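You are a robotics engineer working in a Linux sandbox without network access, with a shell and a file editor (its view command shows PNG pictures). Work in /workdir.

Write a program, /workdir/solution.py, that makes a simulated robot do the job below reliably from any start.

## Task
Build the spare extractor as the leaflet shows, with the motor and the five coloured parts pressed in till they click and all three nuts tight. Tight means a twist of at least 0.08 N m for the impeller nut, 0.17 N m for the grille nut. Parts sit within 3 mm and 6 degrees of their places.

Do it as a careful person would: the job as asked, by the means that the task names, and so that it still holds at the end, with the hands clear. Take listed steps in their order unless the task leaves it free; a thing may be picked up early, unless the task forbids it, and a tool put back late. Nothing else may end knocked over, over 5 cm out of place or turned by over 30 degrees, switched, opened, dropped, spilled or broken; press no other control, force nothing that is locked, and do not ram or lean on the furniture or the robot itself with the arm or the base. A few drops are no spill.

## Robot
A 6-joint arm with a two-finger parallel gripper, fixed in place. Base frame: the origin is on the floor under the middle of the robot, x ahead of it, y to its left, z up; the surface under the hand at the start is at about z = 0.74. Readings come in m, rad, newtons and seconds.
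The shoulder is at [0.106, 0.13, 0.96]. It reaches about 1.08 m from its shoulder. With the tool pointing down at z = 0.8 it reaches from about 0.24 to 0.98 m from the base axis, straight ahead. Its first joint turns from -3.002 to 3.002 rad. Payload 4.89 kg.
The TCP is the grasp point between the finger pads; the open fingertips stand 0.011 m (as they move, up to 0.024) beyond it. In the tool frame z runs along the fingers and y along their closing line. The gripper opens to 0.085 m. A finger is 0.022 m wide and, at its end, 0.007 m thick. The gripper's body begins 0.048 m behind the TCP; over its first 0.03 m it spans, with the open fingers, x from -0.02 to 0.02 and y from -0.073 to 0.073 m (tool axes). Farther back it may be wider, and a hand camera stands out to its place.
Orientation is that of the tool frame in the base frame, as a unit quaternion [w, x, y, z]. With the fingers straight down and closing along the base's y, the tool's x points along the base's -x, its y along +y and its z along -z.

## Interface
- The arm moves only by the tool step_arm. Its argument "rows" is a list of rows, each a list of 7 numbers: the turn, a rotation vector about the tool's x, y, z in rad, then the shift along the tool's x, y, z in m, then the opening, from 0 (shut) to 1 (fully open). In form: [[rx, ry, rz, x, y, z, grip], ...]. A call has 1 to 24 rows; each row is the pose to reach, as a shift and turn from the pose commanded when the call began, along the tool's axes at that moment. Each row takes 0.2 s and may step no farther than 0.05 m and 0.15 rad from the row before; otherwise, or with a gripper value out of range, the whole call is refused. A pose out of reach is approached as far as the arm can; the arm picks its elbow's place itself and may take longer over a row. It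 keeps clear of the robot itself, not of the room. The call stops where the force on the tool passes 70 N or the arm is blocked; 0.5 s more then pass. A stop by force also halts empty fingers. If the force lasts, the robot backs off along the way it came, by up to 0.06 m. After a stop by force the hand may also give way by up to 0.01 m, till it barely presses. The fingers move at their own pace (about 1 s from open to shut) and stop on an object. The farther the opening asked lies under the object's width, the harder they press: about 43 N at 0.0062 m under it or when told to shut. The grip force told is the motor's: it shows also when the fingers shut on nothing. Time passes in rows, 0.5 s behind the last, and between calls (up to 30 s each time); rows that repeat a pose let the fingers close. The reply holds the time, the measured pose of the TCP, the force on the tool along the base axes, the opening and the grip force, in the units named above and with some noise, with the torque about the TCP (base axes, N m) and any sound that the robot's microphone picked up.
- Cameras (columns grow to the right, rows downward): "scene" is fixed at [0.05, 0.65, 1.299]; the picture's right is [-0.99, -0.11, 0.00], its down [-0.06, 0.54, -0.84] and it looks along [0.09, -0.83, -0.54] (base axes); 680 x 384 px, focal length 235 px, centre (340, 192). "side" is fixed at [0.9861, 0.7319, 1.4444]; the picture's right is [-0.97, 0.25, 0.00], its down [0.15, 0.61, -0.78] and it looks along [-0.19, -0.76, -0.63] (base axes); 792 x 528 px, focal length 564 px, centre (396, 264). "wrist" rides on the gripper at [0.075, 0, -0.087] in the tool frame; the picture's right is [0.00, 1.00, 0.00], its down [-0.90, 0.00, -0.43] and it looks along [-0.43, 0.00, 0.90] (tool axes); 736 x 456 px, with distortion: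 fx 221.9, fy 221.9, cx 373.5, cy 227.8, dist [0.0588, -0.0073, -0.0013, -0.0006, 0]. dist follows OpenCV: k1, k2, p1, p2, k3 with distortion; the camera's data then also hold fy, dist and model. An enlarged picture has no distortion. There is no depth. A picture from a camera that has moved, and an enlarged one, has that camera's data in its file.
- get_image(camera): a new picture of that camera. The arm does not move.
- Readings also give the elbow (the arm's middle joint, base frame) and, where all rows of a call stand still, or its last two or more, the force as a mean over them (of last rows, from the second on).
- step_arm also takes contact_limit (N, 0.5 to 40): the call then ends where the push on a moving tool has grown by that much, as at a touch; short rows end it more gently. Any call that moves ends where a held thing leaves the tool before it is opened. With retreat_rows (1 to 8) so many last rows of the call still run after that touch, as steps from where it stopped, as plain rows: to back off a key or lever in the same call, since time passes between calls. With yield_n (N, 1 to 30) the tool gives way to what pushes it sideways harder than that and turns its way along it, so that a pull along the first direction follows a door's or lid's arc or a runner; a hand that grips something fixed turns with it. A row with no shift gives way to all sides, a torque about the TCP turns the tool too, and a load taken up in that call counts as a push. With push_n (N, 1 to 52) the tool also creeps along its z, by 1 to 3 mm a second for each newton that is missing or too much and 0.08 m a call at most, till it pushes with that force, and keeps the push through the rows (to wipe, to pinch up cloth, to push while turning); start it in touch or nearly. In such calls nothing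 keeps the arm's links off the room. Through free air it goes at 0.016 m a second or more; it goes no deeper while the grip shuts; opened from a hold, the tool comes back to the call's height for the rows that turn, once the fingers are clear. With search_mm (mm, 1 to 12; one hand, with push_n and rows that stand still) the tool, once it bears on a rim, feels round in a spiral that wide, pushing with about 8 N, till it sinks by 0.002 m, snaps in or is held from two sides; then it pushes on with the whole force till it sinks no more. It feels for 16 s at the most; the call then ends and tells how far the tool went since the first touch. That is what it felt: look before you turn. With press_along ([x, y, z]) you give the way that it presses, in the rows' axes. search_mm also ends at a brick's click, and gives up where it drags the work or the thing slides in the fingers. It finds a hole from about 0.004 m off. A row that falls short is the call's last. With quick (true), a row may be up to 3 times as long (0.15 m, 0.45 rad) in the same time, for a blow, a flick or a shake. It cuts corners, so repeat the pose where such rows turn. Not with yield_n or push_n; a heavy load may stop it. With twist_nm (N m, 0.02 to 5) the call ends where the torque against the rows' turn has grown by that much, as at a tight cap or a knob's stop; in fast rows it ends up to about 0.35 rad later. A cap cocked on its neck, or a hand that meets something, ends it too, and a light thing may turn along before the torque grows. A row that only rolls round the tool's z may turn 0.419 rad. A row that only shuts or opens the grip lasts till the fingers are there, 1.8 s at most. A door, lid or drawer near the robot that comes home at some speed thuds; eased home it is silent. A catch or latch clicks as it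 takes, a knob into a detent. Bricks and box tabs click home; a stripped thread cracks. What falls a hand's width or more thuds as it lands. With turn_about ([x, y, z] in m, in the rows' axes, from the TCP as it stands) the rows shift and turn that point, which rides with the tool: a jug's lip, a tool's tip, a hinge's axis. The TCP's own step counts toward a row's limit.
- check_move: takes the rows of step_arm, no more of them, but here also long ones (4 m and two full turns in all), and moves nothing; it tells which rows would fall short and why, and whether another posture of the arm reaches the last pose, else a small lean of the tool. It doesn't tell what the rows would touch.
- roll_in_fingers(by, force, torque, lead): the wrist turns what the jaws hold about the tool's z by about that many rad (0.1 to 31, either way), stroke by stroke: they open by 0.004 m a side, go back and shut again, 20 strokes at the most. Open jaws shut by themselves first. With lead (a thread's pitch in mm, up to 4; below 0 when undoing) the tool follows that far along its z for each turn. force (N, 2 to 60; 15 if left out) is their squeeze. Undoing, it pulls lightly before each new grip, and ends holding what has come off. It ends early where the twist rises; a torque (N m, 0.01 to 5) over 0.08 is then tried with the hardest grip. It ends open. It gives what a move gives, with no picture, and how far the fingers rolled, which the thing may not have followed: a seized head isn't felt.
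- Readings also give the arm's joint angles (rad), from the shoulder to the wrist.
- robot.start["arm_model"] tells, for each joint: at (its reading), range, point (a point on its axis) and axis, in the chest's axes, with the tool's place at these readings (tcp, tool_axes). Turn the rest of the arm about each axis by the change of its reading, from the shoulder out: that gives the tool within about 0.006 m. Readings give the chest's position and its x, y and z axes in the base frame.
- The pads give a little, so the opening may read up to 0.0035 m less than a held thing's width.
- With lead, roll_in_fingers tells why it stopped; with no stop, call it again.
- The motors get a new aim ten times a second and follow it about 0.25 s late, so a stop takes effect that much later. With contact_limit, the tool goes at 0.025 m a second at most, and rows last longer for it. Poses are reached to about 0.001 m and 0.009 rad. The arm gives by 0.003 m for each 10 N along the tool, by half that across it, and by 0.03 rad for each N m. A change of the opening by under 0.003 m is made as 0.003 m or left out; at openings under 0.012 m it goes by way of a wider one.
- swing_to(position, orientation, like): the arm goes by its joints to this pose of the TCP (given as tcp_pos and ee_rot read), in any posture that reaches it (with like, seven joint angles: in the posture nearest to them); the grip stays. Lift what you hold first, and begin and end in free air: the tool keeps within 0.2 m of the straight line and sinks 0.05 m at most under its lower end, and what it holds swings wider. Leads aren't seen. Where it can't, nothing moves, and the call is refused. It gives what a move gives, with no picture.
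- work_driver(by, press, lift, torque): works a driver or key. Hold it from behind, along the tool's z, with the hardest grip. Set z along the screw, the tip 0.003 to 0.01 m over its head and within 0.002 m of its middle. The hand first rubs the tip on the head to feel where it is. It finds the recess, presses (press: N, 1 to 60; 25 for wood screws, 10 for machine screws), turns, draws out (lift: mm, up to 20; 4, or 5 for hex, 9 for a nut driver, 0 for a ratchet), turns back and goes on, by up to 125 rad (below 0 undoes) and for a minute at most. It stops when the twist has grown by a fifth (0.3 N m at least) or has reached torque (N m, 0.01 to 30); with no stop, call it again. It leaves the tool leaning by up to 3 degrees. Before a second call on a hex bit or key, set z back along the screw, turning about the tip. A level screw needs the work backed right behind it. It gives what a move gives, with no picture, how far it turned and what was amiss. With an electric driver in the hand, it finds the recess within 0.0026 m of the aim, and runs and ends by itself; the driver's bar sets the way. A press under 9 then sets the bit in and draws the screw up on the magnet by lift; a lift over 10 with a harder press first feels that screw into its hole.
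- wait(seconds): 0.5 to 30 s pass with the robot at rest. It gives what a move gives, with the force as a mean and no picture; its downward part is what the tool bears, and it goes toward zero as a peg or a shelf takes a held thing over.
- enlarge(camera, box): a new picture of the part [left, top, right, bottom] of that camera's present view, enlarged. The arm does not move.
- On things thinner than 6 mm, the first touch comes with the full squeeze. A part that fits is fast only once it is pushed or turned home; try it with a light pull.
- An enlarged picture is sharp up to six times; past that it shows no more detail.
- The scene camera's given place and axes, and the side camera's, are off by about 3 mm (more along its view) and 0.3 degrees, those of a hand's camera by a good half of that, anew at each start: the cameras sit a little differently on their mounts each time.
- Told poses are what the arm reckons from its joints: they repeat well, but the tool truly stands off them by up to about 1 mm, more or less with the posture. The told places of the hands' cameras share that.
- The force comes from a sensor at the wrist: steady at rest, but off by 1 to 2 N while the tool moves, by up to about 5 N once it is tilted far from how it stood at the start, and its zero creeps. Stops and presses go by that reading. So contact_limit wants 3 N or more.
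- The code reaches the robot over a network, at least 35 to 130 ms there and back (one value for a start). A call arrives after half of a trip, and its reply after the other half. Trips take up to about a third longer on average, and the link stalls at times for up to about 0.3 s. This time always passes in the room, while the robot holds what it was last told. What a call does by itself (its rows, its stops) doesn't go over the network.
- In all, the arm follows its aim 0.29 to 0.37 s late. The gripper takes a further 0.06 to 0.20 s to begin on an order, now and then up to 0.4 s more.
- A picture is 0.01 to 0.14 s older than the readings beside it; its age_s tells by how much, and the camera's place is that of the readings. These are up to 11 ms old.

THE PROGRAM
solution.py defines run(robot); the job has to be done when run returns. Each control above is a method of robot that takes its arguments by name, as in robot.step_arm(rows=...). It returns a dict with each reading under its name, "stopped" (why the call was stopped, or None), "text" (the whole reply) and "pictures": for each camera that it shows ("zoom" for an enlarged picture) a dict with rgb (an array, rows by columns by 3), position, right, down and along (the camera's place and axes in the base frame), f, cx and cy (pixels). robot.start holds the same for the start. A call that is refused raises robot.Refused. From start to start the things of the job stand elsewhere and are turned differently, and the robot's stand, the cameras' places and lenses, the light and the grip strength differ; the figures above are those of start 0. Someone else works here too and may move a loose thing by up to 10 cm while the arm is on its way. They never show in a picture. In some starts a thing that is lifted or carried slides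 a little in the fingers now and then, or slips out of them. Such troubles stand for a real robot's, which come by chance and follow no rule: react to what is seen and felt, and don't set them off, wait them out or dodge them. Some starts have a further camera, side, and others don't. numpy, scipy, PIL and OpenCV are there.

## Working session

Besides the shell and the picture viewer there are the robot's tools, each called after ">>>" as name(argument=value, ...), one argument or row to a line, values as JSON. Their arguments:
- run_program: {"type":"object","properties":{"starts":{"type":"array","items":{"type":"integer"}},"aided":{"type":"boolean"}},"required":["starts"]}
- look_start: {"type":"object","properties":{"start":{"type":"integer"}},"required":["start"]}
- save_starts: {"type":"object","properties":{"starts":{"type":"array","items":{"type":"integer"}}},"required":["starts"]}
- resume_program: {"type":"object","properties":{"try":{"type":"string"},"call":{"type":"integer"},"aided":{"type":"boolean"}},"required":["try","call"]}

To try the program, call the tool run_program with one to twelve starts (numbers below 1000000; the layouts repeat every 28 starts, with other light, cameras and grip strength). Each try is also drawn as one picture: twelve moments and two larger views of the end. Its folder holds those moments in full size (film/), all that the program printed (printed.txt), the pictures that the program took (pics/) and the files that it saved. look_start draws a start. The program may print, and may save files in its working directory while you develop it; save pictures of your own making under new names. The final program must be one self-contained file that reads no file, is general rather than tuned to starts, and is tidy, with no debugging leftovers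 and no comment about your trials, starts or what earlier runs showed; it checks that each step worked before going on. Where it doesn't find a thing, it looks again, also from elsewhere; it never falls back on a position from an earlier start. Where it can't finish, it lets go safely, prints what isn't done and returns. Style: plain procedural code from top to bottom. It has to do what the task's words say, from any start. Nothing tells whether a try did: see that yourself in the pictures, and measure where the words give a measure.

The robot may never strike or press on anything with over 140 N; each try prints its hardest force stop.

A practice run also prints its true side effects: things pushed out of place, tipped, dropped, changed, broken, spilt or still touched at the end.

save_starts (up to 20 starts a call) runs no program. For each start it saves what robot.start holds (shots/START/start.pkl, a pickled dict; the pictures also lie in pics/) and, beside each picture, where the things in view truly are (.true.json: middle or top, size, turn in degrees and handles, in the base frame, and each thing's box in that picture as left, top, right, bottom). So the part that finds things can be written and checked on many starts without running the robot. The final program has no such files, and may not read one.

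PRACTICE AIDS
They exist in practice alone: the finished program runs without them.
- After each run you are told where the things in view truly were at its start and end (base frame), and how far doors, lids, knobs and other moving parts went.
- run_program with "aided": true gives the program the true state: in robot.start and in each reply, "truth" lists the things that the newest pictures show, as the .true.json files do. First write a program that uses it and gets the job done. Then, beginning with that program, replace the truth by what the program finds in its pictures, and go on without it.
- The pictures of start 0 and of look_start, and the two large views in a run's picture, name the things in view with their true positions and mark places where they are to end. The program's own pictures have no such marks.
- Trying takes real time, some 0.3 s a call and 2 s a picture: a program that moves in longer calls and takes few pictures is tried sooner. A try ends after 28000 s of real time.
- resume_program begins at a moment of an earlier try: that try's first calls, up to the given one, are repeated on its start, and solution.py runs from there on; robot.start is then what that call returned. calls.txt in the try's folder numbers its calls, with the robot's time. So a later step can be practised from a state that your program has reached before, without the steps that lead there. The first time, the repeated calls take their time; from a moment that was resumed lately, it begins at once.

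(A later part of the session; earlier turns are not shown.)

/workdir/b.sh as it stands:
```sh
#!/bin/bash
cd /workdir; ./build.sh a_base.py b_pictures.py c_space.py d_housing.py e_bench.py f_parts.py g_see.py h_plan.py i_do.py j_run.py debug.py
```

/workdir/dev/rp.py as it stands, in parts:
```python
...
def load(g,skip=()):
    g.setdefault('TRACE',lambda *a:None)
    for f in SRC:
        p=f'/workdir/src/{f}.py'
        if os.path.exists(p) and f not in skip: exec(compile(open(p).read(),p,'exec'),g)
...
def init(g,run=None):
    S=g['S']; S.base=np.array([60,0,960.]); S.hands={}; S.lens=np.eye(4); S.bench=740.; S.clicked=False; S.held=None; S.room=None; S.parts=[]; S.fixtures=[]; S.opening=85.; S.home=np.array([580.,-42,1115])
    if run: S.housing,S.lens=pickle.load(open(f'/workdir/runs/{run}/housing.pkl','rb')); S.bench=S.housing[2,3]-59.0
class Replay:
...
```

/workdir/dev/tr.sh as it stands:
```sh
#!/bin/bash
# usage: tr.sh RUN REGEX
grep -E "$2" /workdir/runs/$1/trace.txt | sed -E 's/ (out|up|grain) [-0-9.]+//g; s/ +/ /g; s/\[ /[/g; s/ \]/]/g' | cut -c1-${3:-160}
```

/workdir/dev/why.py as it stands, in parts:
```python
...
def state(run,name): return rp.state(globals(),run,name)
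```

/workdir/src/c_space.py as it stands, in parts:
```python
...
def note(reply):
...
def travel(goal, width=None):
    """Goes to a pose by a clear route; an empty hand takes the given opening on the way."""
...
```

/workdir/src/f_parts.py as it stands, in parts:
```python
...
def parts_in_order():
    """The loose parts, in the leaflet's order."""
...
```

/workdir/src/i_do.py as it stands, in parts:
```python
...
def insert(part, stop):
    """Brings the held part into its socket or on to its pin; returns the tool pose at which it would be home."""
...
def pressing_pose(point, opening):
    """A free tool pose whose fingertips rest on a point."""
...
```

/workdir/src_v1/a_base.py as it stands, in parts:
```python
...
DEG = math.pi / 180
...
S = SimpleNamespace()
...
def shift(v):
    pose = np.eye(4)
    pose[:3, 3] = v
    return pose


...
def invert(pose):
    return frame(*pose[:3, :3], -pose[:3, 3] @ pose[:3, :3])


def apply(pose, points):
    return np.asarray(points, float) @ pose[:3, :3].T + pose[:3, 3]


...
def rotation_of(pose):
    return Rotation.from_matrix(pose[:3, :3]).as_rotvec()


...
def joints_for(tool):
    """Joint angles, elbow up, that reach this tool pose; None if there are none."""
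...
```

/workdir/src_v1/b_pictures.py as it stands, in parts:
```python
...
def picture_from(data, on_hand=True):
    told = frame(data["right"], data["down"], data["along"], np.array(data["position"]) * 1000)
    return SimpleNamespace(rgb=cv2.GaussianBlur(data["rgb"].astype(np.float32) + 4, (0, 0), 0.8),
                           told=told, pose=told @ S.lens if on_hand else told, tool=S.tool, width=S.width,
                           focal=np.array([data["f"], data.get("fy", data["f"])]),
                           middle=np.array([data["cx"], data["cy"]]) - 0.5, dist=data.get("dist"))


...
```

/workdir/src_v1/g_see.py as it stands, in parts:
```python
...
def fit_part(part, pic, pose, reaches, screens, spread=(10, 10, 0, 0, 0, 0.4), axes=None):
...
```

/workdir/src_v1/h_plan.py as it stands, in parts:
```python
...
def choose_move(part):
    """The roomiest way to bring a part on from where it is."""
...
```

```bash
cd /workdir; ./b.sh; cat dev/rp.py; for r in 024_start0 024_start2 024_start4 024_start6; do python3 dev/mkresume.py $r; dev/tr.sh $r "TROUBLE" 100 | head -8; done; cat src/z_exp.py
```

```text
1760 /workdir/solution.py
import pickle,cv2,glob,numpy as np,os,sys
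SRC='a_base b_pictures c_space d_housing e_bench f_parts g_see h_plan i_do j_run'.split()
def load(g,skip=()):
    g.setdefault('TRACE',lambda *a:None)
    for f in SRC:
        p=f'/workdir/src/{f}.py'
        if os.path.exists(p) and f not in skip: exec(compile(open(p).read(),p,'exec'),g)
def log(run):
    L=pickle.load(open(f'/workdir/runs/{run}/log.pkl','rb'))
    F=sorted(glob.glob(f'/workdir/runs/{run}/pics/*.png'),key=lambda f:int(os.path.basename(f).split('_')[0]))
    by={}
    for f in F:
        n,k=os.path.basename(f)[:-4].split('_'); by.setdefault(k,[]).append(f)
    for name,kw,r in L:
        for k,c in (r.get('pictures') or {}).items(): c['file']=by[k].pop(0)
    return L
def rgb(c):
    return dict(c,rgb=cv2.imread(c['file'])[...,::-1].copy())
def pictures(g,run):
    """all hand pictures of a run, as the program's picture objects"""
    S=g['S']; L=log(run); out=[]
    for i,(name,kw,r) in enumerate(L):
        g['note'](r)
        for k,c in (r.get('pictures') or {}).items():
            if k in('wrist','zoom'):
                p=g['picture_from'](rgb(c)); p.kind=k; p.call=i; p.truth=r.get('truth'); p.file=c['file']; out.append(p)
    return out
def init(g,run=None):
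    S=g['S']; S.base=np.array([60,0,960.]); S.hands={}; S.lens=np.eye(4); S.bench=740.; S.clicked=False; S.held=None; S.room=None; S.parts=[]; S.fixtures=[]; S.opening=85.; S.home=np.array([580.,-42,1115])
    if run: S.housing,S.lens=pickle.load(open(f'/workdir/runs/{run}/housing.pkl','rb')); S.bench=S.housing[2,3]-59.0
class Replay:
    replay=True
    class Refused(Exception): pass
    def __init__(s,run): s.L=log(run); s.i=0; s.start=s._r(s.L[0][2])
    def _r(s,r):
        r=dict(r)
        if r.get('pictures'): r['pictures']={k:rgb(c) for k,c in r['pictures'].items()}
        return r
    def __getattr__(s,name):
        def call(**kw):
            s.i+=1
            if s.i>=len(s.L) or s.L[s.i][0]!=name: raise SystemExit(f'replay diverges at {s.i}: {name}')
            return s._r(s.L[s.i][2])
        return call
def crop(g,pic,part,pose,size=240,text=''):
    pts,_=g['part_outline'](part,pic,pose); px=g['project'](pic,g['apply'](pose,pts)); c=g['project'](pic,g['apply'](pose,part.middle))
    h=max(14,1.7*part.radius/g['grain_of'](pic,pose[:3,3])); k=size/(2*h)
    M=np.array([[k,0,size/2-k*c[0]],[0,k,size/2-k*c[1]]]); im=cv2.warpAffine(pic.rgb,M,(size,size))[...,::-1].clip(0,255).astype(np.uint8).copy()
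    for p in px@M[:,:2].T+M[:,2]: cv2.circle(im,(int(round(p[0])),int(round(p[1]))),1,(255,0,255),-1)
    cv2.putText(im,text,(2,12),0,.42,(0,255,255),1); return im
def sheet(ims,cols,out='/workdir/dev/a.png'):
    ims=list(ims); ims+=[ims[0]*0]*(-len(ims)%cols)
    cv2.imwrite(out,np.vstack([np.hstack(ims[i:i+cols]) for i in range(0,len(ims),cols)]))
def state(g,run,name):
    n,b=pickle.load(open(f'/workdir/runs/{run}/states.pkl','rb'))[name]; init(g); vars(g['S']).update(pickle.loads(b)); return n
def pic_at(g,run,call,L=None):
    L=L or log(run); S=g['S']
    for name,kw,r in L[:call+1]: g['note'](r)
    k,c=list(L[call][2]['pictures'].items())[0]; p=g['picture_from'](rgb(c)); p.truth=L[call][2].get('truth'); p.call=call; return p
{'terminal block0': 46, 'terminal block1': 69, 'humidity sensor0': 111, 'humidity sensor1': 136, 'timer0': 178, 'timer1': 203, 'pilot lamp0': 235, 'pilot lamp1': 256, 'pilot lamp2': 278, 'capacitor0': 311, 'capacitor1': 332, 'capacitor2': 356, 'motor0': 395, 'motor1': 415, 'motor2': 441, 'motor3': 469, 'motor4': 469, 'motor5': 469, 'motor6': 469, 'motor7': 469}
469 TROUBLE no clear way was found
469 TROUBLE no clear way was found
469 TROUBLE no clear way was found
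469 TROUBLE no clear way was found
469 TROUBLE no clear way was found
469 TROUBLE no clear way was found
{'terminal block0': 44, 'terminal block1': 69, 'terminal block2': 92, 'humidity sensor0': 129, 'humidity sensor1': 142, 'humidity sensor2': 171, 'timer0': 211, 'timer1': 234, 'timer2': 253, 'pilot lamp0': 289, 'pilot lamp1': 312, 'pilot lamp2': 333, 'capacitor0': 371, 'capacitor1': 391, 'capacitor2': 414, 'motor0': 447, 'motor1': 470, 'motor2': 497, 'motor3': 497, 'motor4': 497, 'motor5': 497, 'motor6': 497}
142 TROUBLE the arm was stopped: stopped in row 6: the held thing left the tool; the commanded pose 
497 TROUBLE no clear way was found
497 TROUBLE no clear way was found
497 TROUBLE no clear way was found
497 TROUBLE no clear way was found
497 TROUBLE no clear way was found
497 TROUBLE no clear way was found
{'terminal block0': 56, 'terminal block1': 81, 'terminal block2': 84, 'terminal block3': 87, 'terminal block4': 90, 'terminal block5': 93, 'terminal block6': 96}
84 TROUBLE no clear way was found
87 TROUBLE no clear way was found
90 TROUBLE no clear way was found
93 TROUBLE no clear way was found
96 TROUBLE no clear way was found
99 TROUBLE no clear way was found
{'terminal block0': 69, 'terminal block1': 94, 'terminal block2': 111, 'terminal block3': 134, 'terminal block4': 157, 'terminal block5': 179, 'terminal block6': 199}
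104 TROUBLE no clear way was found
124 TROUBLE no clear way was found
147 TROUBLE no clear way was found
172 TROUBLE no clear way was found
192 TROUBLE no clear way was found
209 TROUBLE no clear way was found


def insert(part, stop):
    travel(shift(stop.loaded + Z * (part.entry + 4)) @ stop.tool)
    see_in_hand(part)
    above = shift(Z * (part.entry + 4))
    tool = stop.pose @ invert(part.in_hand)
    follow(straight(shift(stop.loaded) @ above @ tool))
    S.retreat, S.release = [above @ tool, shift(stop.loaded) @ above @ tool], stop.opening
    follow(straight(shift(unit(stop.loaded) * 8) @ above @ tool, 12))
    seat = stop.pose
    offs = [(1.5, 0), (-1.5, 0), (0, 1.5), (0, -1.5), (0, 0)] if part.name in ("motor", "inlet ring", "impeller", "grille") else [(1.8, 0), (0, -1.8), (0, 0)]
    for n, (x, y) in enumerate(offs):
        see_in_hand(part)
        tool = shift([x, y, 0]) @ seat @ invert(part.in_hand)
        settle(above @ tool, part.in_hand[:3, 3])
        S.unloaded = S.force
        height = touched = lower(tool)
        before = np.inf
        while part.snug < height < before - 1:
            before, height = height, feel_in(part, tool)
        ease_off()
        TRACE("insert", part.name, x, y, touched, height, S.tool[:2, 3] - tool[:2, 3], S.force)
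        if n == len(offs) - 1:
            return shift((S.tool - tool)[:3, 3] * [1, 1, 0]) @ tool, touched
        follow(straight(shift(Z * (part.entry + 4 - height)) @ S.tool, 5))
```

```bash
cd /workdir/dev; cat > t.py <<'E'
from why import *
import time
def follow(path,**k):
    print('   path',len(path),'max z',max(p[2,3] for p in path).round()); 
    S.tool=path[-1]; S.joints=joints_for(S.tool)
for run,name in (('024_start0','motor3'),('024_start2','motor3')):
    state(run,name); part=S.parts[5]; seat=part.pose; opening=17
    tool = pressing_pose(apply(seat, Z * part.solids[0][2] * 2), opening)
    t=time.time()
    try: travel(shift(Z*35)@tool,opening)
    except Trouble as e: print(e)
    print(run,time.time()-t)
for run,name in (('024_start4','terminal block2'),('024_start6','terminal block1')):
    state(run,name); part=S.parts[0]
    start,goal=choose_move(part); t=time.time()
    try:
        travel(shift(start.empty)@start.tool,start.opening)
        S.tool=shift(start.loaded)@start.tool; S.joints=joints_for(S.tool); S.held=part; part.in_hand=invert(start.tool)@start.pose; S.width=start.width
        travel(shift(goal.loaded+Z*(part.entry+4)*bool(goal.seat))@goal.tool)
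    except Trouble as e: print(e)
    print(run,goal.seat,time.time()-t)
E
python3 t.py
```

```text
Traceback (most recent call last):
  File "/workdir/dev/t.py", line 10, in <module>
    try: travel(shift(Z*35)@tool,opening)
         ~~~~~~^^^^^^^^^^^^^^^^^^^^^^^^^^
  File "/workdir/src/c_space.py", line 185, in travel
    return follow(path or [goal])
  File "/workdir/src/c_space.py", line 112, in follow
    stopped = send(path + path[-1:] * 2, **options)
  File "/workdir/src/c_space.py", line 96, in send
    stopped = note(S.robot.step_arm(rows=rows, **options))["stopped"]
                   ^^^^^^^
AttributeError: 'types.SimpleNamespace' object has no attribute 'robot'. Did you mean: 'room'?
```

```bash
cd /workdir/dev; sed -i 's/^for run,name in ((.024_start0/import why as W; import sys; sys.modules["why"].__dict__["follow"]=follow\n&/' t.py; python3 t.py
```

```text
   path 3 max z 862.0
024_start0 0.6398069858551025
   path 3 max z 863.0
024_start2 0.6506218910217285
   path 25 max z 837.0
   path 31 max z 819.0
024_start4 None 0.14043068885803223
   path 10 max z 817.0
   path 23 max z 858.0
024_start6 None 0.15397405624389648
```

```bash
cd /workdir; diff src_v1/i_do.py src/i_do.py; for r in 024_start1 024_start3; do echo == $r; dev/tr.sh $r "^[0-9]+ (insert|feel|top|pressed|seat|setdown|TROUBLE|roll) " 130; done
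```

```text
81,84c81
< def lower(part, tool):
<     """Lowers the held part by touch towards a tool pose; returns how far above that pose it met something."""
<     S.unloaded = S.force
<     touch_down(shift(-3 * Z) @ tool)
---
> def height_over(tool):
87a85,90
> def lower(tool, force=4):
>     """Goes straight down by touch to the level of a tool pose; returns how far above it something was met."""
>     touch_down(shift(-(height_over(tool) + 3) * Z) @ S.tool, force)
>     return height_over(tool)
> 
> 
100c103,104
<     height = lower(part, tool)
---
>     S.unloaded = S.force
>     height = lower(tool)
127a132,147
> def feel_in(part, tool):
>     """Rubs the held part round under a light push till it sinks, and lowers it on; returns the height that is left."""
>     centre, rim, down = S.tool, height_over(tool), [float(v) for v in -S.tool[2, :3]]
>     for radius in (1.0, 1.6, 2.3, 3.0):
>         ring = [radius * heading(angle) for angle in np.arange(12) * 30 * DEG]
>         level = shift(Z * height_over(centre)) @ centre
>         send([shift(offset) @ level for offset in ring], push_n=5, press_along=down)
>         TRACE("rub", part.name, radius, height_over(tool), S.tool[:2, 3] - centre[:2, 3], S.force)
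>         if height_over(tool) < rim - 3:
>             break
>     ease_off()
>     lower(tool, 6)
>     TRACE("feel", part.name, height_over(tool), S.tool[:2, 3] - tool[:2, 3], rotation_of(tool @ invert(S.tool)) / DEG, S.force)
>     return height_over(tool)
> 
> 
140c160
<     seat = stop.pose if part.name == "grille" else seat_in_view(part, stop)
---
>     seat = stop.pose if part.name.count("grille") else seat_in_view(part, stop)
144,145c164,166
<         settle(above @ tool)
<         height = touched = lower(part, tool)
---
>         settle(above @ tool, part.in_hand[:3, 3])
>         S.unloaded = S.force
>         height = touched = lower(tool)
148c169
<             height = S.tool[2, 3] - tool[2, 3]
---
>             height = height_over(tool)
151,152c172
<             push(8, search_mm=4)
<             before, height = height, S.tool[2, 3] - tool[2, 3]
---
>             before, height = height, feel_in(part, tool)
184c204,205
<     return tool, lower(part, tool)
---
>     S.unloaded = S.force
>     return tool, lower(tool)
191c212
<     for force in (20, 30, 40, 52):
---
>     for force in (20, 26, 32, 38, 45, 52):
195c216
<         height = S.tool[2, 3] - tool[2, 3]
---
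>         height = height_over(tool)
205,207c226,227
<     height = S.tool[2, 3] - tool[2, 3]
<     S.held = None
<     for _ in range(7):
---
>     height, stops, S.held = height_over(tool), 0, None
>     for _ in range(9):
213c233,234
<         if "torque asked for" in (reply["stopped"] or ""):
---
>         stops = stops + 1 if "torque asked for" in (reply["stopped"] or "") else 0
>         if stops > 1 and rolled < 0.6:
== 024_start1
89 setdown terminal block -0.59
110 seat terminal block sup 0.85 share 0.11 [-0.34 0.3 -0.01]
117 insert terminal block 0 0 7.45 4.55 [-0.35 0.32] [-0.6 0.7 3.7]
122 top terminal block 4.51 False
129 pressed terminal block -0.19 True
153 setdown humidity sensor 0.42
175 seat humidity sensor sup 0.81 share 0.12 [-0.54 -0.27 -0.01]
183 insert humidity sensor 0 0 6.96 4.46 [-0.27 -0.53] [0.9 -0.6 3.]
191 top humidity sensor 5.31 False
195 pressed humidity sensor 0.11 True
220 setdown timer -0.12
247 setdown timer 0.38
269 seat timer sup 0.86 share 0.10 [-0.22 0.32 -0.02]
275 insert timer 0 0 8.30 6.20 [-0.01 0.1] [-0.4 -0.6 4.1]
280 top timer 8.02 False
288 pressed timer -0.18 True
305 setdown pilot lamp 0.52
324 setdown pilot lamp -0.34
346 seat pilot lamp sup 0.76 share 0.28 [-0.2 0.12 0.03]
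353 insert pilot lamp 0 0 1.17 -0.13 [-0.16 -0.15] [0.9 -0.2 3.2]
358 top pilot lamp 0.07 True
359 pressed pilot lamp 0.07 True
378 setdown capacitor 0.27
399 setdown capacitor -0.03
418 seat capacitor sup 0.82 share 0.12 [-0.15 -0.39 -0.02]
428 insert capacitor 0 0 4.26 -1.24 [0.47 -0.3] [3.6 -0.6 2.]
437 top capacitor 1.12 True
438 pressed capacitor 1.12 True
462 setdown motor 0.62
486 setdown motor 0.32
507 seat motor sup 0.80 share 0.44 [0.2 0.02 -0.08]
513 insert motor 0 0 1.07 1.07 [0.06 -0.28] [0.5 -0.9 -1.8]
518 top motor 1.42 False
524 pressed motor 0.12 True
542 seat inlet ring sup 0.63 share 0.39 [-0. -0.19 -0.05]
549 feel inlet ring 0.44 [-0.55 0.26] [3.77 -0.61 -0.15] [1.6 -0.2 1.6]
549 insert inlet ring 0 0 7.14 0.44 [-0.55 0.26] [1.6 -0.2 1.6]
569 seat impeller sup 0.84 share 0.42 [0.03 0.03 -0.09]
575 feel impeller 9.11 [-0.45 0.03] [-0.34 0.13 -0.17] [0.4 -0.4 0.7]
576 feel impeller 0.01 [-0.35 0.23] [-0.27 -0.38 -0.17] [0.6 -0.6 1.]
576 insert impeller 0 0 19.61 0.01 [-0.35 0.23] [0.6 -0.6 1.]
598 seat impeller nut sup 0.84 share 0.43 [0.19 0.05 -0.03]
602 insert impeller nut 0 0 5.71 5.71 [-0.54 -0.21] [-0.3 -1.1 0.3]
603 roll impeller nut 18.15 3.40 [0.4 -0.5 3.31] None
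608 roll impeller nut 18.15 1.09 [0.1 0.2 0.51] None
610 roll impeller nut 1.38 0.91 [-0.1 -0.1 1.11] the twist at the wrist rose to the torque asked for
613 roll impeller nut 0.02 0.91 [0.2 -0.2 1.11] the twist at the wrist rose to the torque asked for
621 top impeller nut 0.17
645 setdown grille -0.50
675 feel grille 3.55 [0.27 0.76] [-0.03 -0.12 -0.02] [0. -0.3 0.]
675 insert grille 0 0 4.35 3.55 [0.27 0.76] [0. -0.3 0.]
687 feel grille 3.49 [-0.61 1.47] [0.22 -0.14 -0.98] [-0.1 -3.4 0.6]
691 insert grille 0 0 4.09 3.49 [-0.51 1.07] [1. -2.2 0.4]
700 feel grille 3.64 [0.03 -0.93] [-0. -0.16 0.09] [-0.2 -0.4 1.]
706 feel grille 3.74 [0.03 -0.83] [0.33 -0.47 -1.25] [-0.5 -0.6 2.1]
706 insert grille 1.20 0 14.84 3.74 [0.03 -0.83] [-0.5 -0.6 2.1]
714 feel grille 3.91 [-2.37 -0.35] [0.37 0.31 -0.09] [0.2 -0.6 1.3]
719 feel grille 3.71 [-2.67 0.55] [0.06 0.22 -0.34] [-0.2 -0.7 1.4]
719 insert grille -1.20 0 17.81 3.71 [-2.67 0.55] [-0.2 -0.7 1.4]
726 feel grille 4.27 [-1.1 -1.14] [0.34 0.49 -0.34] [-0.2 -0.6 0.4]
733 feel grille 4.17 [-2.9 -0.24] [0.14 0.07 1.09] [3.2 -3. 0.8]
737 insert grille 0 1.20 18.37 4.17 [-2.6 -0.44] [4.2 -3.7 0.2]
748 feel grille 4.79 [1.32 0.78] [-0.15 0.11 -0.19] [-0.2 -1.1 1.7]
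748 insert grille 0 -1.20 4.69 4.79 [1.32 0.78] [-0.2 -1.1 1.7]
757 feel grille 4.92 [0.34 -3.06] [0.27 0.38 0.02] [-0.4 -0.6 0.9]
762 feel grille 4.22 [1.84 -2.76] [0.45 -0.26 0.82] [-0.2 -0.9 1.8]
762 insert grille 2.50 0 17.42 4.22 [1.84 -2.76] [-0.2 -0.9 1.8]
771 feel grille 4.83 [-1.35 1.22] [0.1 0.36 0.01] [-0.3 -0.2 0.5]
777 feel grille 4.93 [-1.85 -0.18] [-0.2 0.26 0.69] [0.6 -0.3 1.3]
777 insert grille -2.50 0 17.53 4.93 [-1.85 -0.18] [0.6 -0.3 1.3]
778 TROUBLE the grille did not go in
785 setdown grille 0.26
815 feel grille 3.32 [-0.88 1.21] [0.06 -0.7 -0.25] [0.4 -1.1 1.1]
820 feel grille 3.12 [-0.58 0.51] [-0.11 -0.08 -0.61] [0.6 -0.6 1.]
820 insert grille 0 0 4.72 3.12 [-0.58 0.51] [0.6 -0.6 1.]
832 feel grille 3.83 [-1.67 0.79] [-0. -0.08 -1.29] [0.1 -0.6 0.9]
832 insert grille 0 0 4.13 3.83 [-1.67 0.79] [0.1 -0.6 0.9]
842 feel grille 4.13 [-1.07 -1.57] [0.12 0.21 0.39] [0.1 -0.8 0.7]
848 feel grille 4.33 [-0.57 -1.27] [-0.12 0.21 1.52] [0.6 -0.6 0.6]
848 insert grille 1.20 0 16.93 4.33 [-0.57 -1.27] [0.6 -0.6 0.6]
859 feel grille 4.43 [-2.82 0.21] [-0.05 -0.09 0.79] [3.3 -1. 0.1]
862 insert grille -1.20 0 4.63 4.43 [-2.62 0.11] [0.4 -1.1 1.]
872 feel grille 4.62 [-0.95 -0.84] [0.28 0.41 -0.3] [0.8 -0.5 0.7]
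879 feel grille 4.12 [-1.65 0.46] [0.27 0.15 -0.15] [1.2 -3.6 1.2]
882 insert grille 0 1.20 16.92 4.12 [-1.55 0.36] [0.4 -3.1 0.8]
893 feel grille 4.58 [1.02 0.86] [-0.16 0.09 0.36] [0.1 -1.2 0.8]
893 insert grille 0 -1.20 4.68 4.58 [1.02 0.86] [0.1 -1.2 0.8]
902 feel grille 5.00 [1.02 -3.2] [0.57 0.29 0.21] [0.1 -0.7 0.3]
909 feel grille 4.80 [0.32 -2.3] [0.06 -0.06 -0.81] [1.7 -2.5 0.5]
909 insert grille 2.50 0 17.80 4.80 [0.32 -2.3] [1.7 -2.5 0.5]
918 feel grille 5.04 [-1.73 0.09] [0.32 0.38 -0.1] [-0.1 -0.6 -0.1]
925 feel grille 4.34 [0.47 0.39] [0.16 -0.29 -1.05] [-0.6 0.2 0.3]
925 insert grille -2.50 0 17.24 4.34 [0.47 0.39] [-0.6 0.2 0.3]
926 TROUBLE the grille did not go in
934 setdown grille 0.28
964 feel grille 2.77 [0.05 0.64] [0.08 -0.34 -0.15] [0.5 -4.1 0.4]
967 feel grille 3.07 [0.55 -0.26] [-0.17 -0.07 0.] [0.7 -1.3 0.5]
967 insert grille 0 0 4.67 3.07 [0.55 -0.26] [0.7 -1.3 0.5]
974 feel grille 4.61 [0.2 0.75] [0.22 0.16 -0.26] [0. -1. 1.3]
974 insert grille 0 0 4.71 4.61 [0.2 0.75] [0. -1. 1.3]
987 feel grille 4.82 [-0.97 -1.75] [0.3 -0.37 0.09] [0.3 -1. 0.2]
987 insert grille 1.20 0 4.82 4.82 [-0.97 -1.75] [0.3 -1. 0.2]
998 feel grille 4.43 [-0.67 1.] [0.35 -0.24 0.31] [0.8 -2.7 0.3]
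998 insert grille -1.20 0 4.83 4.43 [-0.67 1.] [0.8 -2.7 0.3]
1005 feel grille 4.60 [-0.61 -0.65] [0.11 -0.03 -0.1] [-0.2 -0.6 1.1]
1012 feel grille 4.50 [-0.51 -0.75] [0.32 -0.15 0.25] [0.3 -0.5 0.2]
1012 insert grille 0 1.20 17.00 4.50 [-0.51 -0.75] [0.3 -0.5 0.2]
1026 feel grille 4.88 [0.95 1.58] [0.05 -0.07 -1.31] [1.6 -3.4 0.7]
1030 insert grille 0 -1.20 4.98 4.88 [1.05 1.38] [1.4 -2.2 0.3]
1040 feel grille 4.79 [0.78 -2.74] [0.11 0.39 -0.25] [0.1 0.3 0.3]
1047 feel grille 4.69 [0.88 -2.54] [-0.18 0.01 2.] [-0.6 2. 0.7]
1050 insert grille 2.50 0 16.59 4.69 [0.78 -2.64] [0.4 0.1 -0.2]
1059 feel grille 4.82 [-2.23 0.19] [0.07 0.24 0.15] [0.7 -0.7 0.8]
1066 feel grille 4.52 [-3.03 1.49] [-0.06 -0.2 -0.37] [1.4 -0.6 0.9]
1066 insert grille -2.50 0 17.52 4.52 [-3.03 1.49] [1.4 -0.6 0.9]
1067 TROUBLE the grille did not go in
1075 setdown grille 0.33
1102 feel grille 4.05 [0.54 -0.] [0.13 -0.34 -0.09] [0.4 -0.2 0.1]
1102 insert grille 0 0 4.55 4.05 [0.54 -0.] [0.4 -0.2 0.1]
1114 feel grille 3.76 [0.37 0.5] [0.24 -0.38 -0.54] [0.7 -1. 0.2]
1118 feel grille 2.86 [-0.33 1.2] [0.11 -0.17 1.56] [0.8 -0.4 0.3]
1118 insert grille 0 0 4.86 2.86 [-0.33 1.2] [0.8 -0.4 0.3]
1132 feel grille 4.28 [0.53 -0.07] [0.24 -0.28 1.23] [1.5 -2.9 0.5]
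1132 insert grille 1.20 0 4.58 4.28 [0.53 -0.07] [1.5 -2.9 0.5]
1144 feel grille 5.24 [-0.96 0.85] [0.04 -0.09 0.1] [0.3 -0.7 0.5]
1144 insert grille -1.20 0 5.04 5.24 [-0.96 0.85] [0.3 -0.7 0.5]
1155 feel grille 4.85 [-1.02 -0.46] [0.08 -0.36 -0.91] [0.8 -0.3 0.3]
1162 feel grille 4.85 [-0.12 -0.96] [-0. -0.69 -1.9] [-2.9 2. 1.9]
1164 insert grille 0 1.20 16.75 4.85 [-0.42 -1.16] [-0.8 2.1 -0.2]
1176 feel grille 4.70 [0.09 0.26] [-0.11 -0.34 -0.04] [3.9 -3.2 -0.7]
1180 insert grille 0 -1.20 4.80 4.70 [-0.21 -0.04] [1.8 -3.1 -0.2]
1190 feel grille 4.64 [1.58 -2.69] [0.09 0.19 -0.13] [-0.1 0. 0.8]
1197 feel grille 4.44 [-0.42 -2.49] [0.3 -0.05 -1.42] [0.2 -0.1 0.5]
1197 insert grille 2.50 0 16.84 4.44 [-0.42 -2.49] [0.2 -0.1 0.5]
1208 feel grille 14.87 [-0.21 0.02] [-0.54 0.65 -0.36] [0.7 -0.5 1.7]
1211 feel grille 4.97 [-1.01 1.02] [0.15 -0. -0.04] [-0.6 -0.2 0.7]
1218 feel grille 4.07 [-2.51 0.02] [0.19 -0.15 -0.3] [-0.9 2.8 0.9]
1222 insert grille -2.50 0 17.57 4.07 [-2.51 0.02] [2.4 2.3 1.]
1223 TROUBLE the grille did not go in
1233 setdown grille 1.29
1266 feel grille 2.52 [-1.11 2.61] [-0.09 -0.52 0.09] [0.2 -3.7 -0.2]
1267 feel grille -1.58 [-2.81 4.31] [-0.12 -0.12 -4.06] [1.1 -0.4 4.6]
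1269 insert grille 0 0 4.72 -1.58 [-2.51 4.01] [-0.3 -1. 3.]
1295 insert first grille nut 0 0 5.67 5.67 [-0.14 0.21] [0.1 1.8 0.8]
1296 roll first grille nut 18.33 3.34 [-0.7 0.5 2.87] None
1298 roll first grille nut 18.33 1.00 [-0.7 0.5 2.27] None
1300 roll first grille nut 0.70 0.91 [-1.2 0.7 1.27] the twist at the wrist rose to the torque asked for
1305 roll first grille nut 0.00 0.91 [-0.1 0.2 1.17] the twist at the wrist rose to the torque asked for
1314 top first grille nut 0.04
1337 setdown second grille nut -0.67
1361 insert second grille nut 0 0 5.21 5.21 [0.07 -0.29] [-0.2 0.1 0.4]
1362 roll second grille nut 18.15 2.90 [-0.5 0.3 2.81] None
1367 roll second grille nut 18.15 0.59 [-1. 0.5 0.31] None
1372 roll second grille nut 1.38 0.42 [-0.5 1.2 1.11] the twist at the wrist rose to the torque asked for
1377 roll second grille nut 0.16 0.40 [-0.5 -0.4 0.41] the twist at the wrist rose to the torque asked for
1383 top second grille nut -0.26
== 024_start3
77 setdown terminal block 0.26
100 setdown terminal block 0.26
120 seat terminal block sup 0.89 share 0.11 [0.27 0.26 -0.01]
129 insert terminal block 0 0 6.37 3.57 [-0.08 -0.16] [-0.7 0.2 2.6]
137 top terminal block 3.41 False
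142 pressed terminal block -0.19 True
164 setdown humidity sensor 0.13
188 setdown humidity sensor 0.26
206 seat humidity sensor sup 0.85 share 0.13 [0.28 -0.28 -0.]
212 insert humidity sensor 0 0 8.34 5.74 [0.05 0.11] [-0.8 0.3 2.9]
217 top humidity sensor 5.20 False
222 pressed humidity sensor -0.20 True
242 setdown timer -0.18
263 setdown timer -0.09
284 seat timer sup 0.84 share 0.11 [0.17 0.23 -0.02]
292 insert timer 0 0 6.71 3.51 [-0.13 -0.26] [-0.3 0.3 2.9]
300 top timer 3.42 False
304 pressed timer 0.02 True
327 setdown pilot lamp 0.04
348 setdown pilot lamp 0.36
365 seat pilot lamp sup 0.68 share 0.29 [-0.04 -0.5 0.1]
372 insert pilot lamp 0 0 1.22 0.12 [0.12 -0.05] [-0.9 0.2 3.]
378 top pilot lamp -0.30 True
379 pressed pilot lamp -0.30 True
399 setdown capacitor 0.93
422 setdown capacitor -0.08
442 seat capacitor sup 0.80 share 0.13 [0.36 -0.17 -0.01]
449 insert capacitor 0 0 4.83 -0.37 [0.44 -0.31] [-0.7 1. 3.2]
454 top capacitor 2.01 False
459 pressed capacitor -0.39 True
477 setdown motor -0.53
500 setdown motor 0.01
522 seat motor sup 0.78 share 0.49 [0.28 -0.05 0.12]
528 feel motor 1.75 [-1.34 -0.37] [-0.39 0.7 -0.55] [-0.2 0.1 -2.1]
528 insert motor 0 0 24.45 1.75 [-1.34 -0.37] [-0.2 0.1 -2.1]
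533 top motor 1.21 False
539 pressed motor -0.29 True
559 seat inlet ring sup 0.81 share 0.39 [0.3 -0.06 0.1]
565 insert inlet ring 0 0 0.08 0.08 [0.4 -1.05] [-0.1 0.6 0.]
583 seat impeller sup 0.77 share 0.44 [-0.01 -0.27 0.06]
591 feel impeller 14.00 [0.65 -0.58] [-0.15 -0.03 0.19] [-0.5 0.4 -0.1]
594 feel impeller 10.90 [0.85 -0.48] [-0.15 -0.03 -0.28] [-1. -0.1 -0.3]
597 feel impeller 10.40 [0.15 -0.38] [0.19 -0.1 0.19] [-0.8 0.9 0.]
597 insert impeller 0 0 22.40 10.40 [0.15 -0.38] [-0.8 0.9 0.]
604 feel impeller -0.98 [0.47 0.16] [0.06 0.09 -0.39] [-0.8 0.3 0.9]
604 insert impeller 0 0 20.72 -0.98 [0.47 0.16] [-0.8 0.3 0.9]
622 seat impeller nut sup 0.80 share 0.44 [0.22 0.01 0.14]
627 insert impeller nut 0 0 5.40 5.40 [-0.65 0.25] [-0.6 0.4 0.5]
628 roll impeller nut 18.33 3.07 [1.1 -0.2 3.1] None
630 roll impeller nut 18.33 0.73 [0.6 -0.5 1.3] None
635 roll impeller nut 0.70 0.64 [0.6 -0.3 0.7] the twist at the wrist rose to the torque asked for
639 roll impeller nut 0.02 0.64 [-0.2 0.3 0.1] the twist at the wrist rose to the torque asked for
645 top impeller nut 0.00
669 insert grille 0 0 0.20 0.20 [-0.14 0.24] [-0.6 0.3 -0.2]
690 insert first grille nut 0 0 5.51 5.51 [-0.22 0.14] [-2.4 0.8 0.6]
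691 roll first grille nut 18.50 3.16 [-0.4 -0.1 3.61] None
695 roll first grille nut 18.33 0.82 [-0.5 -0.2 0.11] None
697 roll first grille nut 0.70 0.73 [0.1 -0.2 0.41] the twist at the wrist rose to the torque asked for
699 roll first grille nut 0.02 0.73 [0.2 -0.2 0.41] the twist at the wrist rose to the torque asked for
708 top first grille nut -0.26
732 insert second grille nut 0 0 5.52 5.52 [0.09 -0.52] [-1.5 0.5 0.2]
733 roll second grille nut 18.33 3.19 [0.4 0.1 4.02] None
738 roll second grille nut 18.33 0.85 [0.3 -0.3 1.62] None
743 roll second grille nut 1.43 0.67 [0.1 0. 0.92] the twist at the wrist rose to the torque asked for
745 roll second grille nut 0.02 0.67 [0.5 -0.3 0.82] the twist at the wrist rose to the torque asked for
754 top second grille nut -0.16
```

```bash
cd /workdir; dev/tr.sh 025_start3 "^[0-9]+ (insert|rub|feel|top|pressed|TROUBLE) " 130 | grep -E "ring|motor|grille " | head -70
```

```text
19 rub motor 1.00 16.61 [-0.3 -0.2] [-3.5 0. -1.]
24 feel motor 1.51 [-0.69 -0.42] [-0.17 -0.01 -0.04] [-1.5 -0.1 -0.3]
24 insert motor 1.50 0 25.31 1.51 [-0.69 -0.42] [-1.5 -0.1 -0.3]
32 rub motor 1.00 23.54 [1.1 -0.7] [0.1 -0.6 -1.5]
33 rub motor 1.60 10.24 [0.6 -0.4] [-1.9 0.8 -2.]
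34 feel motor 1.84 [0.94 0.02] [0.12 -0.22 0.01] [-1.1 0.4 0.2]
34 insert motor -1.50 0 25.34 1.84 [0.94 0.02] [-1.1 0.4 0.2]
39 rub motor 1.00 16.73 [0.5 -0.5] [-4.1 -2.3 -0.3]
41 feel motor 1.73 [0.17 -1.13] [-0.03 0.14 0.02] [-0.8 -0.9 -0.2]
41 insert motor 0 1.50 24.93 1.73 [0.17 -1.13] [-0.8 -0.9 -0.2]
46 rub motor 1.00 17.24 [0.6 0.2] [-3.1 5.6 0.8]
49 feel motor 13.34 [0.31 0.72] [-0.21 -0.54 0.09] [-0.6 1.2 -1.9]
50 rub motor 1.00 4.24 [0.4 -0.1] [-4.9 3.5 0.7]
55 feel motor 1.84 [0.21 0.62] [-0.19 -0.43 0.09] [-1.2 0.9 -0.4]
55 insert motor 0 -1.50 25.24 1.84 [0.21 0.62] [-1.2 0.9 -0.4]
63 insert motor 0 0 1.88 1.88 [-0.56 -0.38] [-0.2 -0.1 -0.3]
71 top motor 1.24 False
78 pressed motor -0.16 True
101 rub inlet ring 1.00 4.81 [-1.5 -0.6] [-4.7 0.9 5.]
102 rub inlet ring 1.60 4.11 [-0.3 -1.3] [-10.6 0.3 4.]
107 feel inlet ring 2.71 [-0.15 -0.85] [0.07 0.45 0.] [-6.2 0.4 4.7]
108 rub inlet ring 1.00 2.11 [0.7 -0.3] [-8.8 0.6 4.1]
109 rub inlet ring 1.60 1.21 [0. -0.6] [-10.6 2.9 4.6]
110 rub inlet ring 2.30 1.41 [1.2 -0.9] [-15.3 2.9 6.2]
111 rub inlet ring 3.00 1.31 [3.1 -0.5] [-14.4 2.9 4.1]
116 feel inlet ring 0.91 [1.35 -0.85] [0.71 0.18 -0.11] [-5.5 1.1 1.9]
120 insert inlet ring 1.50 0 7.21 0.91 [1.05 -0.65] [-4.8 0.4 1.4]
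128 rub inlet ring 1.00 0.87 [1.3 -0.8] [-0.9 0.4 1.]
129 feel inlet ring 0.57 [0.99 -0.24] [0.15 0.64 0.22] [-1.1 0.7 0.8]
129 insert inlet ring -1.50 0 6.57 0.57 [0.99 -0.24] [-1.1 0.7 0.8]
135 rub inlet ring 1.00 3.39 [0.8 -1.1] [-1.4 -0.3 1.9]
136 rub inlet ring 1.60 1.39 [1. -1.6] [-3.6 -1. 4.]
140 feel inlet ring 2.09 [-0.09 -1.42] [-0.58 0.2 0.15] [-1. -0.2 2.5]
141 rub inlet ring 1.00 0.79 [0.8 -0.4] [-2.4 -0.1 4.9]
142 rub inlet ring 1.60 1.49 [1.1 -0.8] [-4.1 1.1 5.]
143 rub inlet ring 2.30 1.39 [1.4 -1.] [-7.1 2.3 5.1]
144 rub inlet ring 3.00 0.69 [1.6 -1.] [-9.6 4.4 6.3]
149 feel inlet ring 0.69 [1.11 -2.12] [-0.52 0.42 0.15] [-4. 0.9 0.5]
152 insert inlet ring 0 1.50 6.29 0.69 [1.01 -2.12] [-1.6 0.9 -0.7]
160 rub inlet ring 1.00 7.13 [1.1 -0.8] [-2.4 0.9 5.6]
161 rub inlet ring 1.60 0.13 [0.1 0.9] [-4.6 6.1 5.9]
165 feel inlet ring 0.13 [0.05 0.18] [-0.71 0.14 -0.22] [-0.9 1.3 0.2]
165 insert inlet ring 0 -1.50 7.23 0.13 [0.05 0.18] [-0.9 1.3 0.2]
170 rub inlet ring 1.00 0.26 [-0.1 -0.4] [-1.7 1.2 4.6]
172 feel inlet ring 0.36 [-0.15 -0.8] [-0.11 0.59 -0.38] [-0.7 0.2 0.9]
172 insert inlet ring 0 0 6.86 0.36 [-0.15 -0.8] [-0.7 0.2 0.9]
```

```bash
cd /workdir/dev; cat inhand.py | head -40; cat ../build.sh; cat > dump_hand.py <<'E'
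"""replays runs with the source they were made with and keeps the in-hand looks"""
import sys,pickle,copy; sys.path.insert(0,'/workdir/dev'); import rp, numpy as np, cv2, zlib
src,runs=sys.argv[1],sys.argv[2:]
for run in runs:
    g={'TRACE':lambda *a:None,'SAVE':lambda *a:None}
    for f in rp.SRC: exec(compile(open(f'/workdir/{src}/{f}.py').read(),f,'exec'),g)
    S=g['S']; R=rp.Replay(run); out=[]; old=g['see_in_hand']
    def see(part):
        d=dict(name=part.name,in_hand=part.in_hand.copy(),screens=g['obstacles'](),call=R.i+1,lens=S.lens.copy(),chroma=S.bench_chroma,bench=S.bench,base=S.base,run=run)
        old(part); d['after']=part.in_hand.copy(); out.append(d)
    g['see_in_hand']=see
    try: g['run'](R)
    except SystemExit as e: print(e)
    print(run,len(out)); pickle.dump(out,open(f'/workdir/runs/{run}/hand.pkl','wb'))
E
(time python3 dump_hand.py src_v1 024_start0 024_start1 024_start4) > /tmp/d1.txt 2>&1 & (time python3 dump_hand.py src_v1 024_start2 024_start3 024_start6) > /tmp/d2.txt 2>&1; wait; grep -v "no clear" /tmp/d1.txt /tmp/d2.txt | cut -c1-150
```

```text
import sys; sys.path.insert(0,'/workdir/dev'); from why import *
import re
TN=['terminal block','humidity sensor','timer module','pilot lamp','motor capacitor','fan motor','inlet ring','fan impeller','impeller nut','fan grille','grille nut','grille nut']
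def cases(run):
    """first in-hand picture after each grip: (call, part index, state name)"""
    st=pickle.load(open(f'/workdir/runs/{run}/states.pkl','rb')); order=sorted(st,key=lambda k:st[k][0]); out=[]; fresh=False
    for l in open(f'/workdir/runs/{run}/trace.txt'):
        w=l.split()
        if w[1]=='grip': fresh=True
        if w[1]=='firm' and fresh:
            fresh=False; c=int(w[0]); out.append((c,[k for k in order if st[k][0]<c][-1],l))
    return out
if __name__=='__main__':
    ims=[]
    for run,c in (('024_start1',415),('024_start3',439),('024_start6',106),('024_start1',343)):
        L=rp.log(run); im=cv2.imread(list(L[c][2]['pictures'].values())[0]['file']); h,w=im.shape[:2]; ims.append(cv2.resize(im[:,(w-h)//2:(w+h)//2],(400,400)))
        for n,k,m,j in pickle.load(open(f'/workdir/runs/{run}/crops.pkl','rb')):
            if n==c: ims.append(cv2.resize(cv2.imdecode(j,1),(400,400)))
    rp.sheet([ims[i+3*j] for i in range(3) for j in range(4)],4)
#!/bin/bash
# usage: build.sh [final] files...
cd /workdir/src; cat "$@" > /workdir/solution.py; python -m py_compile /workdir/solution.py && wc -l /workdir/solution.py
/tmp/d1.txt:replay diverges at 54: step_arm
/tmp/d1.txt:024_start0 0
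/tmp/d1.txt:replay diverges at 59: step_arm
/tmp/d1.txt:024_start1 0
/tmp/d1.txt:replay diverges at 64: step_arm
/tmp/d1.txt:024_start4 0
/tmp/d1.txt:
/tmp/d1.txt:real	0m55.044s
/tmp/d1.txt:user	0m53.881s
/tmp/d1.txt:sys	0m0.893s
/tmp/d2.txt:replay diverges at 57: step_arm
/tmp/d2.txt:024_start2 0
/tmp/d2.txt:replay diverges at 62: step_arm
/tmp/d2.txt:024_start3 0
/tmp/d2.txt:replay diverges at 42: step_arm
/tmp/d2.txt:024_start6 0
/tmp/d2.txt:
/tmp/d2.txt:real	0m50.030s
/tmp/d2.txt:user	0m48.673s
/tmp/d2.txt:sys	0m0.750s
```

```bash
cd /workdir; ls runs/024_start0; diff <(cat src_v1/c_space.py) src/c_space.py | head -60
```

```text
calls.txt
crops.pkl
film
film.png
hand.pkl
log.pkl
pics
printed.txt
solution.py
states.pkl
trace.txt
117,122c117,119
< def settle(goal):
<     """Takes out what the arm has missed its goal by."""
<     for _ in range(4):
<         distance, angle = gap_between(S.tool, goal)
<         if distance < 0.25 and angle < 0.005:
<             break
---
> def settle(goal, point=(0, 0, 0)):
>     """Takes out what a point that rides with the tool has missed its goal by."""
>     if gap_between(S.tool, goal)[1] > 0.011:
123a121,125
>     for _ in range(3):
>         miss = apply(goal, point) - apply(S.tool, point)
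>         if np.linalg.norm(miss * [1, 1, 0.4]) < 0.4:
>             break
>         follow(straight(shift(miss) @ S.tool))
148,150c150,153
< def route_is_clear(route, width, solids, load):
<     """Whether a route keeps its distance from everything, or at least grows it away from its ends."""
<     ends = [(arm_frames(joints)[-1][:3, 3], min(clearances(joints, width, solids, load))) for joints in (route[0], route[-1])]
---
> def route_is_clear(route, width, solids, load, margin):
>     """Whether a route keeps this margin from everything, or at least grows it away from its ends."""
>     ends = [(arm_frames(joints)[-1][:3, 3], min(clearances(joints, width, solids, load)))
>             for joints in (route[0], route[-1])]
154c157,158
<             needed = min([14.0] + [gap - 0.7 + 0.1 * np.linalg.norm(place - point) for point, gap in ends])
---
>             needed = min([margin] + [gap - 0.7 + (margin - 4) / 100 * np.linalg.norm(place - point)
>                                      for point, gap in ends])
159a164,175
> def routes(goal):
>     """Ways to a pose, each with the margin that it should keep: low and direct ones first, then detours."""
>     lowest, target = min(S.tool[2, 3], goal[2, 3]), joints_for(goal)
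>     for margin, detour, rise in itertools.product((14, 5), (0, 60, 180), (0, 20, 40, 60, 85, 115, 150, 200, 270, 350)):
>         route = [S.joints, raised(S.tool, lowest + rise), raised(goal, lowest + rise), target]
>         if detour and all(joints is not None for joints in route):
>             halfway = arm_frames((route[1] + route[2]) / 2)[-1]
>             route.insert(2, joints_for(shift(detour * unit((S.home - halfway[:3, 3]) * [1, 1, 0])) @ halfway))
>         if all(joints is not None for joints in route):
>             yield route, margin
> 
> 
161c177
<     """Goes to a pose by the lowest clear route; an empty hand takes the given opening on the way."""
---
>     """Goes to a pose by a clear route; an empty hand takes the given opening on the way."""
163,165d178
<     lowest, target = min(S.tool[2, 3], goal[2, 3]), joints_for(goal)
<     if target is None:
<         raise Trouble("a pose is out of reach")
167,172c180,181
<     for rise in (0, 20, 40, 60, 85, 115, 150, 200, 270, 350):
<         lifts = [raised(pose, lowest + rise) for pose in (S.tool, goal) if pose[2, 3] < lowest + rise]
<         if any(joints is None for joints in lifts):
<             continue
<         route = [S.joints, *lifts, target]
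<         if all(route_is_clear(route, w, solids, load) for w in widths):
---
```

```bash
cd /workdir/dev; cat > dump_hand.py <<'E'
"""replays runs with the source they were made with and keeps the in-hand looks"""
import sys,pickle,copy; sys.path.insert(0,'/workdir/dev'); import rp, numpy as np, cv2, zlib
for run in sys.argv[1:]:
    g={'TRACE':lambda *a:None,'SAVE':lambda *a:None,'print':lambda *a:None}
    exec(compile(open(f'/workdir/runs/{run}/solution.py').read().split('# ================= development')[0],run,'exec'),g)
    S=g['S']; R=rp.Replay(run); out=[]; old=g['see_in_hand']
    def see(part):
        d=dict(name=part.name,in_hand=part.in_hand.copy(),screens=g['obstacles'](),call=R.i+1,lens=S.lens.copy(),chroma=S.bench_chroma,bench=S.bench,base=S.base,run=run)
        old(part); d['after']=part.in_hand.copy(); out.append(d)
    g['see_in_hand']=see
    try: g['run'](R)
    except SystemExit as e: print(e)
    print(run,len(out)); pickle.dump(out,open(f'/workdir/runs/{run}/hand.pkl','wb'))
E
export OMP_NUM_THREADS=1; (time python3 dump_hand.py 024_start0 024_start1 024_start4) > /tmp/d1.txt 2>&1 & (time python3 dump_hand.py 024_start2 024_start3 024_start6) > /tmp/d2.txt 2>&1; wait; grep -v "no clear" /tmp/d1.txt /tmp/d2.txt | cut -c1-150
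```

```text
/tmp/d1.txt:024_start0 21
/tmp/d1.txt:024_start1 76
/tmp/d1.txt:024_start4 1
/tmp/d1.txt:
/tmp/d1.txt:real	1m37.152s
/tmp/d1.txt:user	1m34.786s
/tmp/d1.txt:sys	0m1.466s
/tmp/d2.txt:024_start2 22
/tmp/d2.txt:024_start3 37
/tmp/d2.txt:024_start6 7
/tmp/d2.txt:
/tmp/d2.txt:real	1m26.686s
/tmp/d2.txt:user	1m24.699s
/tmp/d2.txt:sys	0m1.359s
```

```bash
cd /workdir/dev; cat > hand3.py <<'E'
from why import *
TN=['terminal block','humidity sensor','timer module','pilot lamp','motor capacitor','fan motor','inlet ring','fan impeller','impeller nut','fan grille','grille nut','grille nut']
def samples(runs):
    for run in runs:
        L=rp.log(run); rp.init(globals()); P=parts_in_order(); last=None
        for d in pickle.load(open(f'/workdir/runs/{run}/hand.pkl','rb')):
            S.lens,S.bench_chroma,S.bench,S.base=d['lens'],d['chroma'],d['bench'],d['base']
            i=[p.name for p in P].index(d['name']); part=P[i]
            fresh=last is None or not np.allclose(last,d['in_hand']); last=d['after']
            if not fresh: continue
            note(L[d['call']][2]); c=list(L[d['call']][2]['pictures'].values())[0]; pic=picture_from(rp.rgb(c))
            pose=S.tool@d['in_hand']; m=apply(pose,part.middle)
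            T=[t for t in L[d['call']][2].get('truth',[]) if t['name']==TN[i]]
            t=min(T,key=lambda t:np.linalg.norm(np.array(t['centre'])*1000-m)) if T else None
            yield d,part,pic,pose,t
if __name__=='__main__':
  for d,part,pic,pose,t in samples(sys.argv[1:]):
    axes=S.tool[:3,:3]; sc=d['screens']
    F=[fit_part(part, pic, pose, (2, 1, 0.7), sc, (0.8, 0.6, 0.15, 0.004, 0.012, 0.012), axes),
       fit_part(part, pic, pose, (6, 3, 1.5, 0.7), sc, (4, 0.6, 4, 0.004, 0.012, 0.012), axes),
       fit_part(part, pic, pose, (6, 3, 1.5, 0.7), sc, (4, 0.6, 4, 0.004, 0.2, 0.012), axes)]
    s=''
    for f in F:
        dd=(apply(f.pose,part.middle)-apply(pose,part.middle))@axes
        s+=f"|{f.misfit:4.0f} {dd[0]:4.1f} {dd[1]:4.1f} {dd[2]:4.1f} "
    tilt=(rotation_of(F[2].pose@invert(pose))@axes)[1]/DEG
    print(d['run'][-1],f"{d['call']:4d} {part.name[:8]:8s}",s,f"t{tilt:5.1f}",f"sup {F[0].support:.2f}", '*'*bool(F[1].misfit<0.6*F[0].misfit-15), '#'*bool(F[2].misfit<0.5*min(F[0].misfit,F[1].misfit)-15))
E
python3 hand3.py 024_start0 024_start1 024_start2 024_start3 024_start6
```

```text
Traceback (most recent call last):
  File "/workdir/dev/hand3.py", line 17, in <module>
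    for d,part,pic,pose,t in samples(sys.argv[1:]):
                             ~~~~~~~^^^^^^^^^^^^^^
  File "/workdir/dev/hand3.py", line 11, in samples
    note(L[d['call']][2]); c=list(L[d['call']][2]['pictures'].values())[0]; pic=picture_from(rp.rgb(c))
                                                                                ~~~~~~~~~~~~^^^^^^^^^^^
  File "/workdir/src/b_pictures.py", line 8, in picture_from
    told=told, pose=told @ S.lens if on_hand else told, tool=S.tool, width=S.width,
                                                             ^^^^^^
AttributeError: 'types.SimpleNamespace' object has no attribute 'tool'
```

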